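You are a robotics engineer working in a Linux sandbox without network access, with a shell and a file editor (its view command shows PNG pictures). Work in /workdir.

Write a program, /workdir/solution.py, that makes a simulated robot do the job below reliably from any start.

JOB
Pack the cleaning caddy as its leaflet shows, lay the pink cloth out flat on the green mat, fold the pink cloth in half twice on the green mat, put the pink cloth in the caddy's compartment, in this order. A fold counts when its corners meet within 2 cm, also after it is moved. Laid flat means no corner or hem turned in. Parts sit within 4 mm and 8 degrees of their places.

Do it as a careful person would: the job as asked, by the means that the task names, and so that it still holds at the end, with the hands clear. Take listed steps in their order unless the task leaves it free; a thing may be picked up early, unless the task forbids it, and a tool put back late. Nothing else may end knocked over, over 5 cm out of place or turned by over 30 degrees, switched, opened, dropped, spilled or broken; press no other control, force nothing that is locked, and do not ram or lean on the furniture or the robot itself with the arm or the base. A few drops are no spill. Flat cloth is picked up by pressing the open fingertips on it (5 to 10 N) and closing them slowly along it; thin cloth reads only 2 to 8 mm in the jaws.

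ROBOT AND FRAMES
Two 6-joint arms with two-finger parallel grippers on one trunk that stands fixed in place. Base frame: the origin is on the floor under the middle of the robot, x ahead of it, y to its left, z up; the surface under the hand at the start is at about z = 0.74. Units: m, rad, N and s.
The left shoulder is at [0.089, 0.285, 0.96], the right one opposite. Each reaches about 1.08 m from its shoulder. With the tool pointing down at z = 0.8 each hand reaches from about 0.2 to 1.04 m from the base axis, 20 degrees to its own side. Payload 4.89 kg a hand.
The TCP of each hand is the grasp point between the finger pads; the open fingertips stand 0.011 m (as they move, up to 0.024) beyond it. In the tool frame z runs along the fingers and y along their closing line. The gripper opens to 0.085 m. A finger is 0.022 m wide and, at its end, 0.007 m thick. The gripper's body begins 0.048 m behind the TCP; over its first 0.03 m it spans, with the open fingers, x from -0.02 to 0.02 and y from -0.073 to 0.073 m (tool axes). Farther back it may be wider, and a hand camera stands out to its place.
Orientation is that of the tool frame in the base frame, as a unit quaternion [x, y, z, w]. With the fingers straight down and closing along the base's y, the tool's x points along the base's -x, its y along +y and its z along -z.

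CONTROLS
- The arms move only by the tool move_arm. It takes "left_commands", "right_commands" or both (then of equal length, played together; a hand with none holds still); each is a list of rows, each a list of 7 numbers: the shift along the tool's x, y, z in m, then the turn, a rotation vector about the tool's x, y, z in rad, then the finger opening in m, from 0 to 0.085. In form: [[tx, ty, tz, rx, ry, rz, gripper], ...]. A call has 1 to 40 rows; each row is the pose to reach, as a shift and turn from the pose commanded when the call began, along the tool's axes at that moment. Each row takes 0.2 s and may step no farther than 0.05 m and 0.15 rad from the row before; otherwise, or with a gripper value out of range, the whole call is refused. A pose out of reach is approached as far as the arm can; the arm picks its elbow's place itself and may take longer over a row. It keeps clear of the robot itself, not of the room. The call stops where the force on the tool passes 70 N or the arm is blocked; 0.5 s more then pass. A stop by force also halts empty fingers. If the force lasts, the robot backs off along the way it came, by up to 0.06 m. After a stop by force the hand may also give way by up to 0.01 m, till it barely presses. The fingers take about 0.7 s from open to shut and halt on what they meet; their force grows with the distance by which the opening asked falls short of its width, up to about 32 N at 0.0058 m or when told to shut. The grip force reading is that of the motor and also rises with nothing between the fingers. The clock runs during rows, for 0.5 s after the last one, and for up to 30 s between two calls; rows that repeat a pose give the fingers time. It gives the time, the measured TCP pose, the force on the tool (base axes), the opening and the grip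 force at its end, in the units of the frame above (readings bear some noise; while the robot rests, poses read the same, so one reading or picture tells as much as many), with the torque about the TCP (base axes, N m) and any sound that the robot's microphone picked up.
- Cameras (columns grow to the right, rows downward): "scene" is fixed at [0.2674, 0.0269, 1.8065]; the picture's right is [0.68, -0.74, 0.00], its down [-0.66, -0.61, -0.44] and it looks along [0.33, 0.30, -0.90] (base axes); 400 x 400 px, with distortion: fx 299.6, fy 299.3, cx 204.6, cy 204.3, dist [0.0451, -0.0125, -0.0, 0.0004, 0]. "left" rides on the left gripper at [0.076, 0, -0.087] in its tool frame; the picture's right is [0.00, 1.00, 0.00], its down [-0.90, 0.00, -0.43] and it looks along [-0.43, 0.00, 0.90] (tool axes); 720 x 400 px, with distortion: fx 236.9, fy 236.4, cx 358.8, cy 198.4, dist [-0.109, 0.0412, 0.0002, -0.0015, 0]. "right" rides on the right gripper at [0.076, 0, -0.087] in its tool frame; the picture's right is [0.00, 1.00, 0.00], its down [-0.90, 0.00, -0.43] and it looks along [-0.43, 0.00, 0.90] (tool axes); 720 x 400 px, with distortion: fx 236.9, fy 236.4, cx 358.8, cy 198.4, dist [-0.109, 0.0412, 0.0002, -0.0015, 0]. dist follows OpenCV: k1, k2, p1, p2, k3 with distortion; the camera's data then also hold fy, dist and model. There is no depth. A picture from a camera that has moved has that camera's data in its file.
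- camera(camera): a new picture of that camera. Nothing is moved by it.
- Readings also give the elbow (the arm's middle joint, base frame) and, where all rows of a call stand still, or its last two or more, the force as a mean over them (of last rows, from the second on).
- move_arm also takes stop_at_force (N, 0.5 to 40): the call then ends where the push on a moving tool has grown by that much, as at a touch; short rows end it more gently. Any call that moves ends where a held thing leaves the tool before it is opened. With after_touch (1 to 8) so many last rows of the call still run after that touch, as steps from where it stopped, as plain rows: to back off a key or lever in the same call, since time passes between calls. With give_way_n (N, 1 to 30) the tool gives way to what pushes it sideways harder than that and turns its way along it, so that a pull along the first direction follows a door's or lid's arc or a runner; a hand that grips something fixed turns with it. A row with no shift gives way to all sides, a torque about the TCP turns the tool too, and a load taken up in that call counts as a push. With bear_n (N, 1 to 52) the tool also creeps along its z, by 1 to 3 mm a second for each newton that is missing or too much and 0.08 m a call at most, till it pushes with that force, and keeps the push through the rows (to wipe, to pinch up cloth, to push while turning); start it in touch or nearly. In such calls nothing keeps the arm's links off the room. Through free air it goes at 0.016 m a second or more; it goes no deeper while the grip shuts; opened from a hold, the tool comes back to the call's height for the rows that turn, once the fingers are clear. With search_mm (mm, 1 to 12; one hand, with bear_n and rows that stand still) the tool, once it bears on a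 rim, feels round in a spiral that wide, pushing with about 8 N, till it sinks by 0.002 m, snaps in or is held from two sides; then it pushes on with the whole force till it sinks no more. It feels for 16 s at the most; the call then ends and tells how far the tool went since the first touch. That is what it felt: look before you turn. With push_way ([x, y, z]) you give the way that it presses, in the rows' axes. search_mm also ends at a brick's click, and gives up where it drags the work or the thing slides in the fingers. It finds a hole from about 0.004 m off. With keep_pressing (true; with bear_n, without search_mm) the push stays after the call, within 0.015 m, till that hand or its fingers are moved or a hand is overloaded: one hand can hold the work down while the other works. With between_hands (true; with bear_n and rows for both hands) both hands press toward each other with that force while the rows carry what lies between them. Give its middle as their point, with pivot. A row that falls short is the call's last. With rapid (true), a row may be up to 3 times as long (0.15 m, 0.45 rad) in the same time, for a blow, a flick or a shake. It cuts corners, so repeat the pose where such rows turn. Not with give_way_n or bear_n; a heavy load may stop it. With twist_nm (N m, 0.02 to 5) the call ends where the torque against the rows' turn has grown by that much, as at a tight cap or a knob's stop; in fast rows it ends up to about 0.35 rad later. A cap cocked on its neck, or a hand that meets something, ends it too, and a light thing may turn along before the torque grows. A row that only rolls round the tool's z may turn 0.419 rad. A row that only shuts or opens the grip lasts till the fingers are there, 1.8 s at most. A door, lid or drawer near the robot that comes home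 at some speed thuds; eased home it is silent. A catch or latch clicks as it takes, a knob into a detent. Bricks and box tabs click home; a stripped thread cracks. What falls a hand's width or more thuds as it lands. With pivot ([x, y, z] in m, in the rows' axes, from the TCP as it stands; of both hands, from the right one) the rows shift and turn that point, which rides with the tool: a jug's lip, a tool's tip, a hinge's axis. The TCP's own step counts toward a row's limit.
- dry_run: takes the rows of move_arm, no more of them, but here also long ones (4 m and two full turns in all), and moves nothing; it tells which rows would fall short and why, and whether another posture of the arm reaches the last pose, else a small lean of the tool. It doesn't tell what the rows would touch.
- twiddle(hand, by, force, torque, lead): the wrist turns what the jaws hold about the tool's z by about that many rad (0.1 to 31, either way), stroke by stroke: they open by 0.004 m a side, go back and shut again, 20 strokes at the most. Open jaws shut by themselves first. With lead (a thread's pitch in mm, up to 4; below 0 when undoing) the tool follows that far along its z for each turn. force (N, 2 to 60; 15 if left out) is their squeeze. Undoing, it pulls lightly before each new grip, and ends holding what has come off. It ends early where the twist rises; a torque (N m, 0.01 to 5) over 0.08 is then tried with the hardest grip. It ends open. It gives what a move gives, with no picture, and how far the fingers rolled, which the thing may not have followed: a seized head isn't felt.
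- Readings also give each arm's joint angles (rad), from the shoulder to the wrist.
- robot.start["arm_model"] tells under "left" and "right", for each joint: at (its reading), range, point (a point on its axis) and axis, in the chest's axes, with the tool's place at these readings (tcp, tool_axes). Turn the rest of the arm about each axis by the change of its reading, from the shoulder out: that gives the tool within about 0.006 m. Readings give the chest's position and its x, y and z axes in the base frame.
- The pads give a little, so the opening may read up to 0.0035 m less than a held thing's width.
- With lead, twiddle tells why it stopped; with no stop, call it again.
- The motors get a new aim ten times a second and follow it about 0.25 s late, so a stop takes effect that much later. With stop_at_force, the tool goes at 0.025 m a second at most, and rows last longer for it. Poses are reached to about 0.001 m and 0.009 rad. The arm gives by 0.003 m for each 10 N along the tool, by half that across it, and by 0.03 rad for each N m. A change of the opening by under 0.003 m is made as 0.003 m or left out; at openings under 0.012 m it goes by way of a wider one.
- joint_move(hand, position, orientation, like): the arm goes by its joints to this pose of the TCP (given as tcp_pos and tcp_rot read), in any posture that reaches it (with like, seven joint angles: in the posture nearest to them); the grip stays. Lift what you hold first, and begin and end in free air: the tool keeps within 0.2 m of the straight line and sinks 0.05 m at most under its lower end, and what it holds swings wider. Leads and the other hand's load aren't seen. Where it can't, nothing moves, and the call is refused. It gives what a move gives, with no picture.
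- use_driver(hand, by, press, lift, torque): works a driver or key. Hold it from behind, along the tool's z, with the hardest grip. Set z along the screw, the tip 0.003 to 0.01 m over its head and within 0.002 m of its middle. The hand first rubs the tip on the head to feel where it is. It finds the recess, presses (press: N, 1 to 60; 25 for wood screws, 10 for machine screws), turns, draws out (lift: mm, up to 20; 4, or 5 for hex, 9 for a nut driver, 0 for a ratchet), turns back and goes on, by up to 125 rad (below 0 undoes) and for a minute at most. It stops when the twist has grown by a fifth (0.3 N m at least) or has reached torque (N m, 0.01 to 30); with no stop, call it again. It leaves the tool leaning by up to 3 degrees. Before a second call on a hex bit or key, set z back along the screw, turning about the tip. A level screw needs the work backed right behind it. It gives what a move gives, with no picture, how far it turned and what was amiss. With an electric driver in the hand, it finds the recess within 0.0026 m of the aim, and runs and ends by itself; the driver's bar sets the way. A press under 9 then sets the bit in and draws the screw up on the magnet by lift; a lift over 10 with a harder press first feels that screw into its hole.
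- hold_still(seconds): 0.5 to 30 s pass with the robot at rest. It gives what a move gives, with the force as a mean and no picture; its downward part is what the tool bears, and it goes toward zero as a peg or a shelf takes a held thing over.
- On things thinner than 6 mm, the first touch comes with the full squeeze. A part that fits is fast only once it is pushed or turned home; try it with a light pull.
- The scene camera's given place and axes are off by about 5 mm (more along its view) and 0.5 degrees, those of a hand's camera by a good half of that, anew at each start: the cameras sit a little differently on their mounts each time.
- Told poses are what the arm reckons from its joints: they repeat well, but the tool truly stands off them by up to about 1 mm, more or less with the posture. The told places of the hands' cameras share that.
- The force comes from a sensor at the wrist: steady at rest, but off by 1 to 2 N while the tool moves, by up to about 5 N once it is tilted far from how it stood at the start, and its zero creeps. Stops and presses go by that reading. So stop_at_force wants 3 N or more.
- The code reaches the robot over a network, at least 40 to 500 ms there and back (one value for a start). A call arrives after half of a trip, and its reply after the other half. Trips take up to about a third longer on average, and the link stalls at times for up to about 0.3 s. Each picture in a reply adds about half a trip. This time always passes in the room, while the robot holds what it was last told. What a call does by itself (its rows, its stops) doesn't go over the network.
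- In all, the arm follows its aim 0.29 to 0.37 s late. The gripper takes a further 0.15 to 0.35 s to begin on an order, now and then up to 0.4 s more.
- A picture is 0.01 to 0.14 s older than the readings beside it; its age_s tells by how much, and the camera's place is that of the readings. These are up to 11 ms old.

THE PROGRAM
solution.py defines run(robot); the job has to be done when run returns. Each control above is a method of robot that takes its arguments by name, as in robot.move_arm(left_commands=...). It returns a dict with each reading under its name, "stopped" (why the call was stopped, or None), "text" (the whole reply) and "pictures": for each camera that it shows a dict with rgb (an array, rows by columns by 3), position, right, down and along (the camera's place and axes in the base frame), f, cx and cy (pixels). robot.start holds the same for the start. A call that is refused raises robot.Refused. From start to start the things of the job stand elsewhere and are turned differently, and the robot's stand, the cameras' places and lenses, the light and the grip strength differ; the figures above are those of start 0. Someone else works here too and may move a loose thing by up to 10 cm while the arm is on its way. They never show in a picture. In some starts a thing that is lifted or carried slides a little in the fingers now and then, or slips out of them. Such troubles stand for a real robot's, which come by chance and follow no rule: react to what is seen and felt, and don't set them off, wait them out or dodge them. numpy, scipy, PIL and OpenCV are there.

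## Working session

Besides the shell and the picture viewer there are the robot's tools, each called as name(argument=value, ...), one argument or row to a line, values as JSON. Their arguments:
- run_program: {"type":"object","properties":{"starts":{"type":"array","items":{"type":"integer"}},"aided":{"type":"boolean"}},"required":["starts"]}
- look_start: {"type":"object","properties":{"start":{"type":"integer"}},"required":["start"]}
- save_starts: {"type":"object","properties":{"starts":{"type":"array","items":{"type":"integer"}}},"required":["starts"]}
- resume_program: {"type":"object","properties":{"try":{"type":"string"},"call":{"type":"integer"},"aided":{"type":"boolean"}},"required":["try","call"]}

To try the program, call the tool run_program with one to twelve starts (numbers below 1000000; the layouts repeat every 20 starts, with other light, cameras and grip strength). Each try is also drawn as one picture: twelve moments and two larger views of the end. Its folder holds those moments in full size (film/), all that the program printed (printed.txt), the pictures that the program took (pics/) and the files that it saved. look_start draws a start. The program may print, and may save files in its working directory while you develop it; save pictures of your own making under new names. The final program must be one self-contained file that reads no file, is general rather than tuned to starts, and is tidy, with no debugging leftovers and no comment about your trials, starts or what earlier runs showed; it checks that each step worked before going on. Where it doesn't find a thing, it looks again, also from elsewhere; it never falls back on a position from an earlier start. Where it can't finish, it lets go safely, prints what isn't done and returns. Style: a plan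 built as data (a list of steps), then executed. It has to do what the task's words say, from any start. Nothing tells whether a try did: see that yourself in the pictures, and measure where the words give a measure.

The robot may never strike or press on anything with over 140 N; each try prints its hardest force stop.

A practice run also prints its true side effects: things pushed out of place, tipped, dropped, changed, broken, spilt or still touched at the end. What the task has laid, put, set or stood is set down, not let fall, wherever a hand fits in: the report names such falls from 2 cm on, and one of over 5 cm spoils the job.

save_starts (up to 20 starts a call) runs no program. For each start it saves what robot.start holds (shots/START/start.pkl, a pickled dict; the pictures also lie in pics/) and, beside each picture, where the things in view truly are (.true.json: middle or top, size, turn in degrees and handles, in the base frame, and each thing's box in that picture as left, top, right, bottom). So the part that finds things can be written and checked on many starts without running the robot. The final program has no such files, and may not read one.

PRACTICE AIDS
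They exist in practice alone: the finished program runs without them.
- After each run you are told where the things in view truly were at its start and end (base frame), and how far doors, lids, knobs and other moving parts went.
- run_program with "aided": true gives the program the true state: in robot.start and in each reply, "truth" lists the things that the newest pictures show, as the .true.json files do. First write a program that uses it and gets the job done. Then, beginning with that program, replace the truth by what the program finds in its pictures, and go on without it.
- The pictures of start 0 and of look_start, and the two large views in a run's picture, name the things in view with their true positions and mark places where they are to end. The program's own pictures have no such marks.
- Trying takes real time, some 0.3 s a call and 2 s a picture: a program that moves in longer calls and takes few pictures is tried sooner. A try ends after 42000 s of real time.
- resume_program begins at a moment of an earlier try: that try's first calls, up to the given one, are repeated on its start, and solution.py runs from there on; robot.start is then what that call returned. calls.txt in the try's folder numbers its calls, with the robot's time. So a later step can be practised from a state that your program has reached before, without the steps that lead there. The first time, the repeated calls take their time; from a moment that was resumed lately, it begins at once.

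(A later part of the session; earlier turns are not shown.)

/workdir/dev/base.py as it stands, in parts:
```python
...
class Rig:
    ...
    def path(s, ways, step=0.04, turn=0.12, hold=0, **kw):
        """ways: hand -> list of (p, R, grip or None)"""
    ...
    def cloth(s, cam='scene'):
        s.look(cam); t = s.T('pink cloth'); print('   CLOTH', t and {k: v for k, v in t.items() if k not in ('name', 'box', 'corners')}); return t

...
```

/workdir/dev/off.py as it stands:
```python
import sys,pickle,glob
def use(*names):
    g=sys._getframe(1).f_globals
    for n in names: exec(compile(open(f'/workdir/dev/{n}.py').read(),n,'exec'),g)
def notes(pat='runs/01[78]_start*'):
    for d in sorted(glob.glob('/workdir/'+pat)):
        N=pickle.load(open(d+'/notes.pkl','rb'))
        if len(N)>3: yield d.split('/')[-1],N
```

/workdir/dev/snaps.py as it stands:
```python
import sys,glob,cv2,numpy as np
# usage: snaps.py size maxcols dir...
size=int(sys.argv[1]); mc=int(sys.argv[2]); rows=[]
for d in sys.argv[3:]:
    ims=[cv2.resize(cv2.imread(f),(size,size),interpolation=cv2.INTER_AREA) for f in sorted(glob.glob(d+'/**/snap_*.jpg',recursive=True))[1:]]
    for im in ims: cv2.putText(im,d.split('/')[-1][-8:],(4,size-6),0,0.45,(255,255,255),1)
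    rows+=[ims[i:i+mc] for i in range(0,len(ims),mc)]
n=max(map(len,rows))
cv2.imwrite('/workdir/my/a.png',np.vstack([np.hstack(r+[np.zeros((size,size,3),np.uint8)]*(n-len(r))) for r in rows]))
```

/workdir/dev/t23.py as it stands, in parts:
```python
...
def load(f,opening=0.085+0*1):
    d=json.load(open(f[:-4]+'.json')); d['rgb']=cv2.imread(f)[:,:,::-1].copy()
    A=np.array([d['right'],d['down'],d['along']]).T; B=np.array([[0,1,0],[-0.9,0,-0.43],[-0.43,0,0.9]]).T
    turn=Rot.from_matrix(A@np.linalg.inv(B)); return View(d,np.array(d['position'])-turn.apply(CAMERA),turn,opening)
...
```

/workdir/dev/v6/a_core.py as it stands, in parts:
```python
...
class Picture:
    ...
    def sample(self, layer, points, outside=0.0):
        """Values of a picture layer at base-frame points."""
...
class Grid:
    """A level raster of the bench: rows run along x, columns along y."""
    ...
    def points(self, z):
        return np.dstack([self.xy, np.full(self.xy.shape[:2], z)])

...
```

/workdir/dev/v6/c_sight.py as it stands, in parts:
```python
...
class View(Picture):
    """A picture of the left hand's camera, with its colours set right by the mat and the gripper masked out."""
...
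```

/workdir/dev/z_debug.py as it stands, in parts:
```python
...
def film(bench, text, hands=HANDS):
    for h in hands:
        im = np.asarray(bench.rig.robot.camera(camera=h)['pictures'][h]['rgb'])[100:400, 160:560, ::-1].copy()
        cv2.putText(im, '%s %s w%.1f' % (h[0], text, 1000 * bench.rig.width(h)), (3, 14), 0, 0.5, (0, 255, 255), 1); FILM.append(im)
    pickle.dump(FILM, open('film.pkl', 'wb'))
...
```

```bash
cd /workdir; sed -n '/== fold_once/,$p' runs/037_start301/log.txt | cut -c1-230 | grep -v "pic "; python3 - <<'EOF'
import cv2,numpy as np,pickle,glob
d='/workdir/runs/037_start301'
F=pickle.load(open(d+'/film.pkl','rb'))
S=[cv2.resize(cv2.imread(f),(400,400))[50:350] for f in sorted(glob.glob(d+'/snap_*.jpg'))]
A=F[0:10:2]+F[1:10:2]+F[10:]+S[1:]
while len(A)%5: A.append(A[0]*0)
cv2.imwrite('/workdir/my/a.png',np.vstack([np.hstack(A[i:i+5]) for i in range(0,len(A),5)]))
EOF
```

```text
== fold_once
   drapes [(0.0004, 11), (0.0049, 6)]
#3 t=408.2 l[0.804, 0.0221, 0.7698] F[0.3, 0.8, 0.5] w0.0404 r[0.5463, 0.0357, 0.7697] F[-0.7, 0.4, 0.0] w0.0400  (8s)
#4 t=416.6 l[0.8044, 0.0224, 0.7654] F[-1.8, 0.1, 7.1] M[0.02, -0.1, 0.05] w0.0032 r[0.5464, 0.0357, 0.7665] F[-1.5, -0.3, 8.5] M[-0.05, -0.01, -0.02] w0.0029 bear_n=7  (75s)
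   PINCH left try 0 open 0.040 w 0.0032 corner 0 131mm
   PINCH right try 0 open 0.040 w 0.0029 corner 3 130mm
   TRUE pinched [[0.821, -0.108, 0.741], [0.83, 0.155, 0.748], [0.532, 0.17, 0.741], [0.524, -0.093, 0.741]] 01 263 23 263 03 297 12 298 02 401 13 394 open 0.9
#5 t=420.7 l[0.7461, -0.1203, 0.9316] F[-0.5, 0.0, -0.7] w0.0023 r[0.4872, -0.12, 0.931] F[-0.8, 0.8, -0.9] w0.0029  (38s)
   TRUE hang [[0.768, -0.137, 0.775], [0.765, -0.11, 0.776], [0.467, -0.106, 0.773], [0.474, -0.11, 0.775]] 01 27 23 8 03 295 12 298 02 303 13 291 open 0.11
#6 t=424.1 l[0.7457, 0.0923, 0.7756] F[-2.7, 1.2, 2.3] w0.0023 r[0.4862, 0.0926, 0.7763] F[-1.9, 0.7, -1.9] w0.0029  (30s)
   TRUE laid [[0.767, -0.052, 0.746], [0.765, -0.049, 0.741], [0.467, -0.051, 0.741], [0.47, -0.052, 0.742]] 01 6 23 3 03 297 12 298 02 300 13 295 open 0.48
#7 t=425.8 l[0.7458, 0.0922, 0.7755] F[-2.6, 1.0, 2.3] w0.0252 r[0.4863, 0.0925, 0.7764] F[-2.1, 0.8, -1.8] w0.0248  (13s)
#8 t=427.0 l[0.7456, 0.1256, 0.8367] F[-2.5, 0.5, 2.5] w0.0252 r[0.4855, 0.1251, 0.8375] F[-1.8, 1.1, -1.6] w0.0248  (6s)
   part [0.059]
#9 t=431.2 l[0.6155, -0.0476, 0.9223] F[0.9, -0.5, -0.4] w0.0852 r[0.4154, -0.3074, 1.0613] F[-0.3, 0.3, -0.5] w0.0852  (7s)
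   TRUE seen 2 [[0.767, -0.052, 0.746], [0.765, -0.049, 0.741], [0.467, -0.051, 0.741], [0.47, -0.052, 0.742]] 01 6 23 3 03 297 12 298 02 300 13 295 open 0.49
   folded? sides [0.1499 0.3046 0.1502 0.2993] stray 0.0029
== fold_again
   drapes -0.004142490548183442
   part [-0.004, -0.005, -0.067, -0.007, -0.008]
#11 t=436.1 l[0.7541, 0.0818, 0.7721] F[-0.8, 0.3, 0.7] w0.0400 r[0.7575, -0.0377, 0.7714] F[-0.5, 0.1, -0.6] w0.0396  (9s)
#14 t=446.8 l[0.7415, 0.081, 0.7651] F[1.4, 1.2, 7.4] M[-0.12, -0.03, 0.04] w0.0060 r[0.7458, -0.0385, 0.7665] F[0.4, 1.0, 6.6] M[0.02, 0.04, -0.02] w0.0036 bear_n=7  (108s)
   TRUE scooped [[0.745, -0.049, 0.767], [0.743, -0.041, 0.741], [0.471, -0.054, 0.741], [0.475, -0.055, 0.742]] 01 27 23 4 03 271 12 272 02 275 13 268 open 0.48
#17 t=450.2 l[0.6802, 0.0826, 0.8164] F[-0.6, -0.7, -0.6] w0.0052 r[0.6828, -0.0387, 0.8148] F[-0.5, 1.3, -0.6] w0.0032  (28s)
   TRUE lifted [[0.682, -0.049, 0.815], [0.683, -0.042, 0.79], [0.467, -0.054, 0.741], [0.471, -0.055, 0.742]] 01 26 23 4 03 223 12 222 02 227 13 218 open 0.39
#20 t=455.4 l[0.4833, 0.0805, 0.7767] F[1.5, -1.2, 1.7] w0.0044 r[0.4817, -0.0393, 0.7768] F[-0.7, 1.3, 0.2] w0.0032  (42s)
   TRUE laid [[0.481, -0.05, 0.776], [0.496, -0.042, 0.758], [0.467, -0.054, 0.741], [0.471, -0.055, 0.742]] 01 25 23 4 03 36 12 36 02 38 13 32 open 0.26
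#23 t=457.7 l[0.4834, 0.0806, 0.7767] F[1.7, -0.9, 1.6] w0.0356 r[0.4819, -0.0393, 0.7769] F[-0.7, 1.1, 0.2] w0.0352  (15s)
   TRUE opened [[0.471, -0.048, 0.767], [0.493, -0.04, 0.762], [0.466, -0.054, 0.741], [0.47, -0.055, 0.742]] 01 24 23 4 03 26 12 37 02 27 13 34 open 0.26
#26 t=459.4 l[0.4834, 0.0806, 0.7767] F[1.5, -1.3, 1.8] w0.0356 r[0.4819, -0.0393, 0.7769] F[-0.8, 1.2, 0.1] w0.0352  (9s)
#27 t=461.5 l[0.4405, 0.0806, 0.8315] F[0.7, -1.3, 1.7] w0.0356 r[0.4401, -0.0383, 0.8326] F[-1.0, 0.6, -0.8] w0.0352  (10s)
   part [0.045]
#28 t=466.2 l[0.6026, 0.0216, 0.9232] F[-0.8, 1.2, 0.1] w0.0852 r[0.4149, -0.3079, 1.0608] F[-0.7, 0.3, -0.5] w0.0852  (8s)
   TRUE seen 3 [[0.465, -0.051, 0.746], [0.488, -0.041, 0.756], [0.467, -0.054, 0.741], [0.47, -0.055, 0.742]] 01 27 23 3 03 8 12 29 02 6 13 27 open 0.27
   folded? sides [0.1487 0.1513 0.1493 0.1456] stray 0.0038
== stow
#30 t=470.0 l[0.5577, 0.3466, 1.101] F[0.1, -0.1, 0.5] w0.0852  (6s)
   part [0.103]
#32 t=474.4 l[0.6007, 0.019, 0.9225] F[-0.5, 0.7, 0.2] w0.0852 r[0.4161, -0.3079, 1.0599] F[-0.5, 0.5, -0.3] w0.0852  (6s)
   TRUE seen 4 [[0.465, -0.051, 0.746], [0.488, -0.041, 0.756], [0.467, -0.054, 0.741], [0.47, -0.055, 0.742]] 01 27 23 3 03 8 12 29 02 6 13 27 open 0.27
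   folded? sides [0.1488 0.1524 0.1493 0.1457] stray 0.0046
#34 t=478.6 l[0.5959, 0.0765, 0.7669] F[-0.5, 0.0, 0.1] w0.0501 r[0.4156, -0.3078, 1.0601] F[-0.9, 0.0, -0.2] w0.0852  (12s)
#35 t=482.9 l[0.5962, 0.0762, 0.7663] F[-1.8, 0.9, 7.5] M[-0.06, 0.02, -0.01] w0.0036 bear_n=7  (38s)
   PINCH left try 0 open 0.050 w 0.0036 corner 1 147mm
   TRUE pinched [[0.471, -0.04, 0.745], [0.496, -0.032, 0.754], [0.473, -0.043, 0.741], [0.476, -0.044, 0.742]] 01 28 23 3 03 7 12 29 02 5 13 26 open 0.22
#37 t=484.9 l[0.5986, 0.0932, 0.8161] F[-0.6, 0.5, 0.0] w0.0036  (22s)
   TRUE drawn [[0.489, -0.028, 0.745], [0.513, -0.021, 0.754], [0.492, -0.032, 0.741], [0.495, -0.033, 0.742]] 01 27 23 3 03 8 12 27 02 6 13 25 open 0.21
#39 t=488.9 l[0.645, 0.2943, 0.8251] F[-0.2, -0.1, 0.2] w0.0036  (51s)
   TRUE drawn [[0.585, 0.148, 0.745], [0.604, 0.161, 0.755], [0.588, 0.144, 0.741], [0.592, 0.145, 0.742]] 01 25 23 4 03 8 12 27 02 6 13 24 open 0.2
#41 t=491.7 l[0.7224, 0.3836, 0.8092] F[-0.4, 0.0, 0.2] w0.0036  (34s)
   TRUE drawn [[0.622, 0.276, 0.783], [0.643, 0.288, 0.777], [0.625, 0.272, 0.782], [0.627, 0.272, 0.783]] 01 25 23 2 03 6 12 25 02 5 13 23 open 0.19
#43 t=494.0 l[0.7691, 0.4289, 0.7819] F[-0.1, -0.1, 0.1] w0.0036  (24s)
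   TRUE drawn [[0.646, 0.308, 0.75], [0.67, 0.316, 0.76], [0.647, 0.304, 0.746], [0.649, 0.304, 0.748]] 01 27 23 3 03 5 12 29 02 6 13 27 open 0.22
#45 t=495.8 l[0.7699, 0.4295, 0.7818] F[-0.4, 0.3, 0.7] w0.0304  (16s)
#46 t=497.1 l[0.7694, 0.4293, 0.8522] F[-0.5, 0.0, -0.2] w0.0304  (8s)
   part [0.03]
#47 t=499.6 l[0.7707, 0.3687, 0.9225] F[-0.8, 1.1, 0.2] w0.0852 r[0.4155, -0.308, 1.06] F[-0.3, 0.3, -0.4] w0.0852  (4s)
   TRUE seen 5 [[0.646, 0.308, 0.751], [0.67, 0.317, 0.76], [0.648, 0.304, 0.746], [0.649, 0.304, 0.748]] 01 27 23 2 03 6 12 29 02 7 13 27 open 0.24
   folded? sides [0.1574 0.1531 0.1301 0.1389] stray 0.0108
   in caddy [0.08897108 0.08412641] [0.00857262 0.00663844]
```

View /workdir/my/a.png

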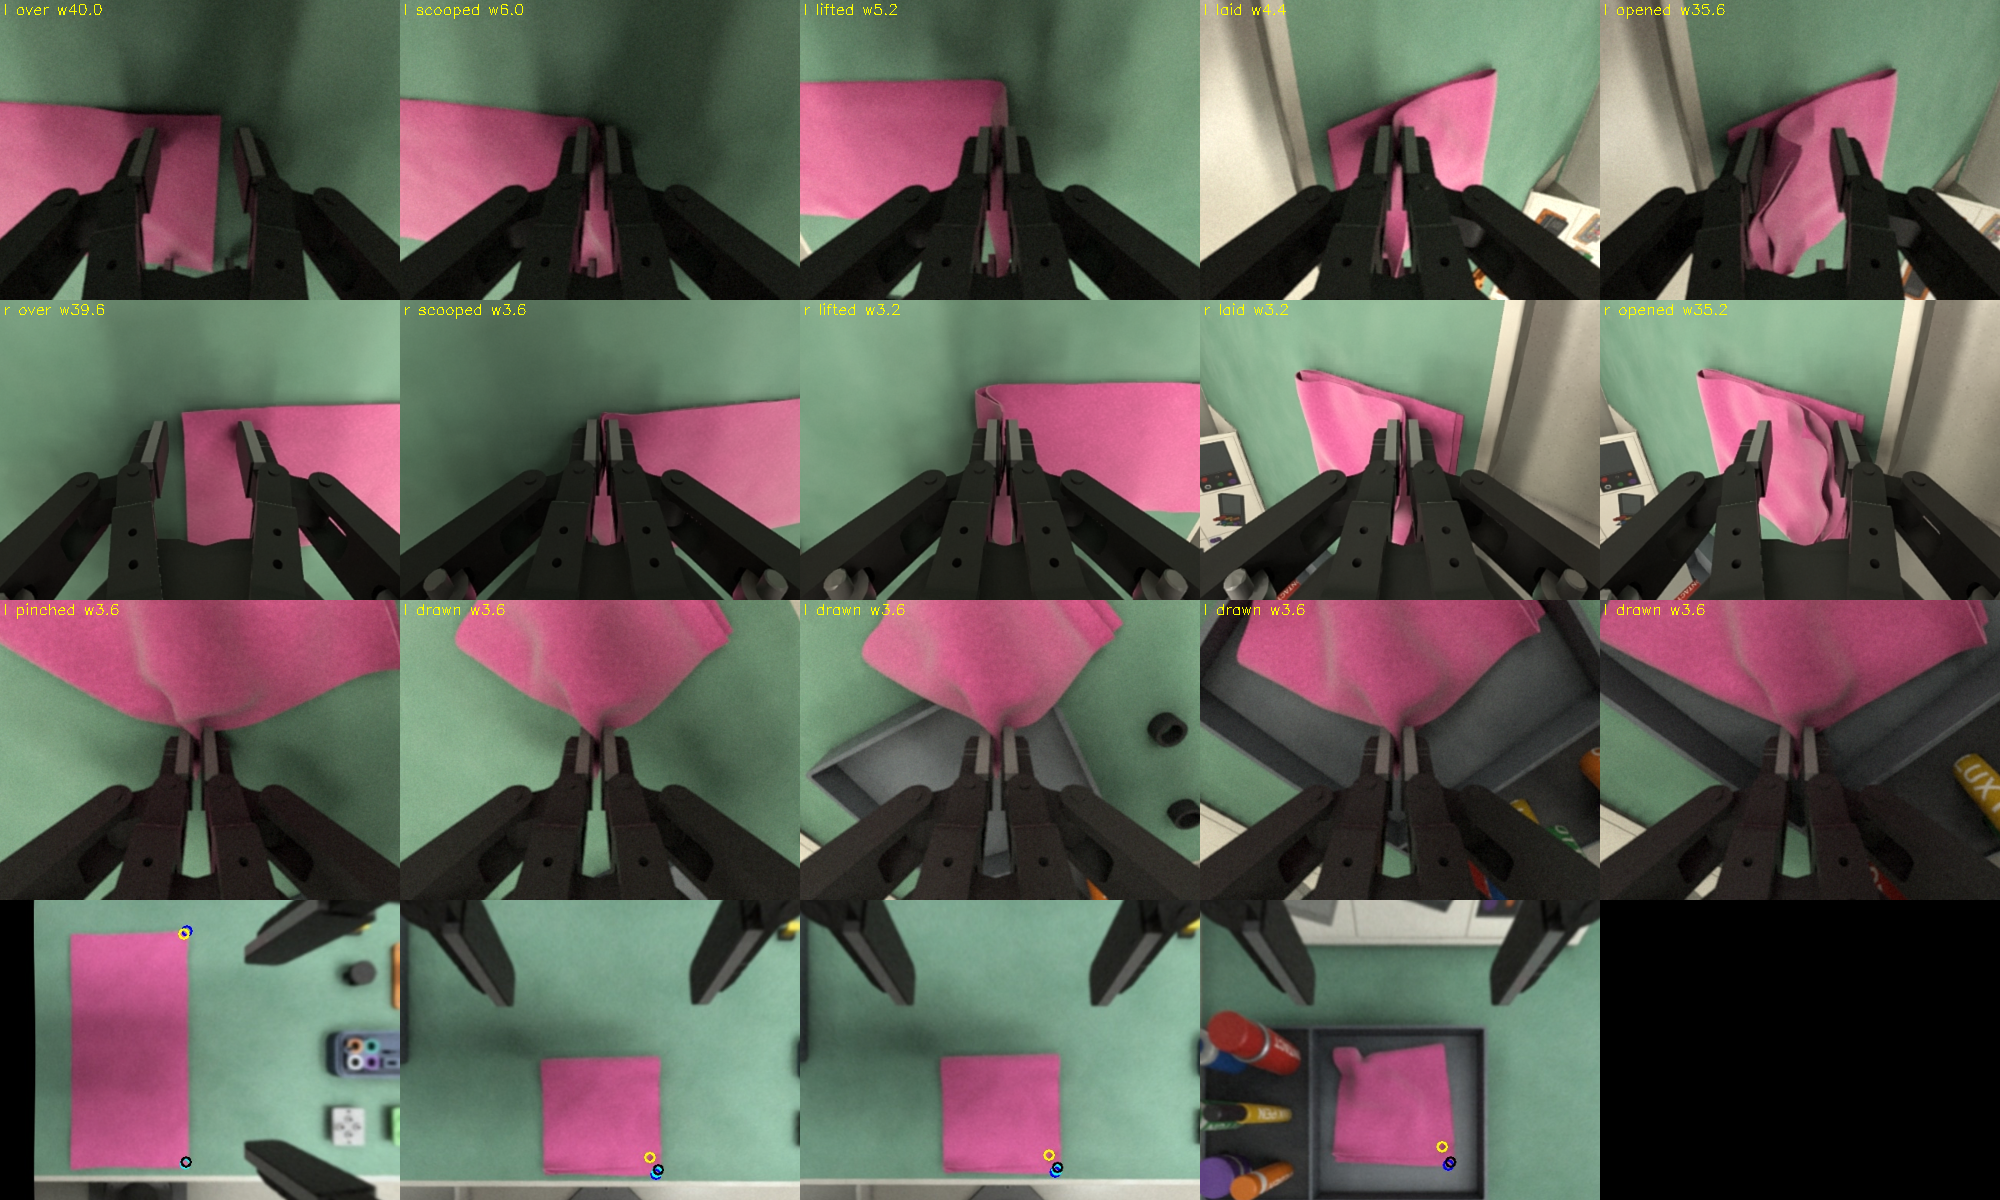

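```bash
cd /workdir; python3 - <<'EOF'
import sys,os; sys.path.insert(0,'/workdir/dev')
from off import *
use('a_core','b_room','c_sight','d_items','h_outline')
R=pickle.load(open('/workdir/runs/037_start301/cloth.pkl','rb')); ims=[]
for r in R:
    v=View(r['pic'],r['tcp'],Rot.from_quat(r['quat']),r['width']); c=np.array(r['truth']['own_corners'])[1]
    g=Grid(c[:2],0.06,0.0003); im=v.sample(v.colour,g.points(c[2])); im=np.clip(0.5+(im-im[200,200].mean()*0.9)*2.2,0,1)
    im=(im*255).astype(np.uint8)[::-1,::-1,::-1].copy(); cv2.circle(im,(200,200),3,(0,255,255),1); ims.append(im[:400,:400])
F=pickle.load(open('/workdir/runs/037_start301/film.pkl','rb'))
B=[cv2.resize(F[i][70:270,100:300],(400,400),interpolation=cv2.INTER_CUBIC) for i in (3,5,7,9,8)]
cv2.imwrite('/workdir/my/a.png',np.vstack([np.hstack(ims),np.hstack(B)]))
EOF
```

```text
(no output)
```

View /workdir/my/a.png

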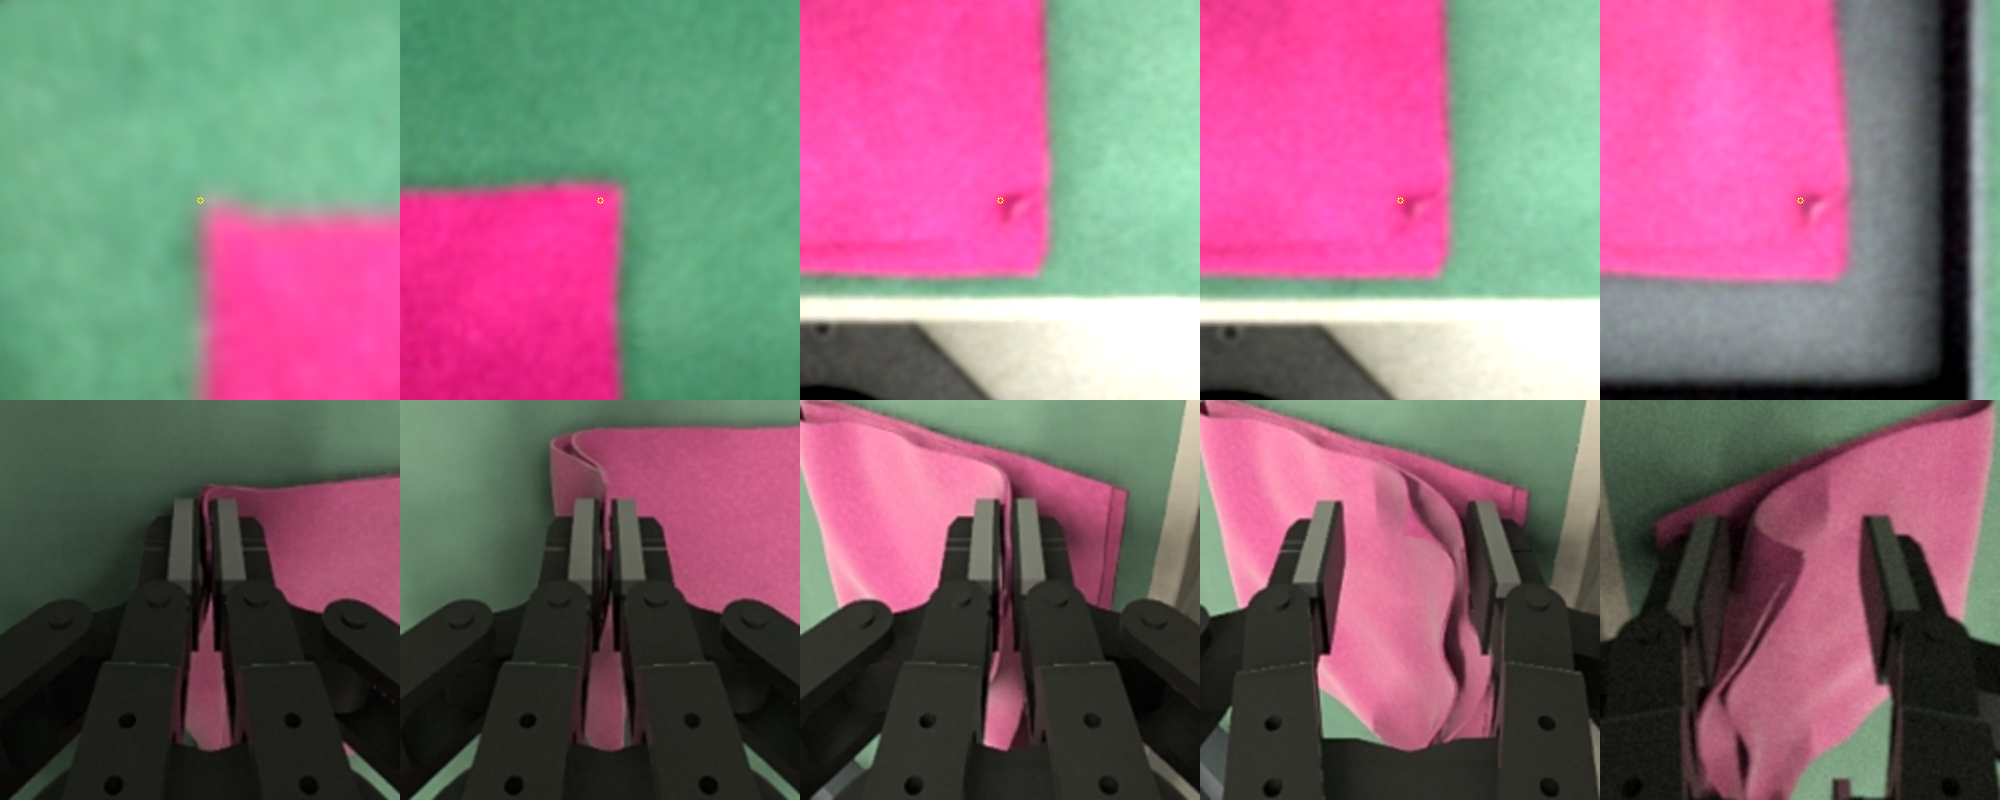

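```bash
cd /workdir; for d in runs/032_start3*; do echo "$(basename $d): $(grep -E 'TRUE seen|MOVE|== fold|== put|TROUBLE' $d/log.txt | sed -n '/TRUE seen/,$p' | sed -E 's/.*TRUE seen.* open ([0-9.]+)/\1/; s/ *MOVE (....).*/\1/; s/TROUBLE (.{18}).*/[\1]/; s/== //' | tr '\n' ' ')"; done; python3 dev/snaps.py 165 12 runs/032_start300 runs/032_start301 runs/032_start303 runs/032_start304 runs/032_start306 runs/032_start308 runs/032_start310
```

```text
032_start300: 0.24 0.24 pick 0.4 pick 0.43 pick 0.38 spre 0.51 spre 0.89 spre 0.92 smoo 0.7 spre 0.93 smoo 1.0 fold the cloth in half [a hand has fallen ] 0.52 pick 0.41 pick 0.48 spre 0.71 spre 0.75 spre 0.84 smoo 0.88 spre 0.91 smoo 0.62 spre 0.86 smoo 0.93 spre [the cloth does not] 
032_start301: 0.24 0.24 pick 0.44 spre 0.87 0.87 0.87 spre 0.94 smoo 0.99 fold the cloth in half [a hand has fallen ] 0.52 pick 0.58 spre 0.76 spre 0.89 smoo 0.96 smoo 0.93 spre 0.89 smoo 0.93 smoo 0.97 0.97 spre 0.91 smoo 0.91 0.91 0.91 smoo [the cloth does not] 
032_start302: 
032_start303: 0.23 0.23 pick 0.37 spre 0.3 pick 0.47 spre 0.57 spre 0.9 smoo 0.99 fold the cloth in half 0.5 fold the cloth in half again 0.31 [the fold is not ne] 0.31 pick 0.33 spre 0.78 spre 0.84 smoo 0.6 spre 0.9 smoo 0.91 smoo 0.92 spre 0.95 smoo 0.95 smoo 0.92 spre [the cloth has slip] [the cloth does not] 
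032_start304: 0.24 0.24 pick 0.4 spre 0.62 spre 0.86 smoo 0.89 spre 0.94 smoo 0.51 spre 0.88 smoo 0.9 spre 0.89 spre 0.89 smoo [the cloth does not] 
032_start305: 
032_start306: 0.23 0.23 shov 0.26 pick 0.44 pick 0.46 spre 0.73 spre 0.83 smoo 0.87 spre 0.88 spre 0.91 spre 0.9 spre 0.85 smoo [the cloth does not] 
032_start307: 
032_start308: 0.22 0.22 shov 0.25 pick 0.36 spre 0.57 spre 0.83 smoo 0.85 shov 0.89 smoo 0.9 spre 0.87 smoo 0.88 spre 0.97 spre [the cloth does not] 0.92 smoo 1.0 fold the cloth in half 0.52 fold the cloth in half again 0.26 put the cloth in the compartment 0.26 0.25 
032_start309: 
032_start310: 0.2 0.2 pick 0.49 spre 0.66 spre 0.91 smoo 0.97 smoo 0.98 fold the cloth in half [a hand has fallen ] 0.52 pick 0.42 pick 0.33 pick 0.27 pick 0.4 spre 0.8 spre [the cloth has slip] 0.37 spre 0.71 spre 0.91 smoo 0.94 smoo 0.97 fold the cloth in half [a hand has fallen ] 
032_start311: 
```

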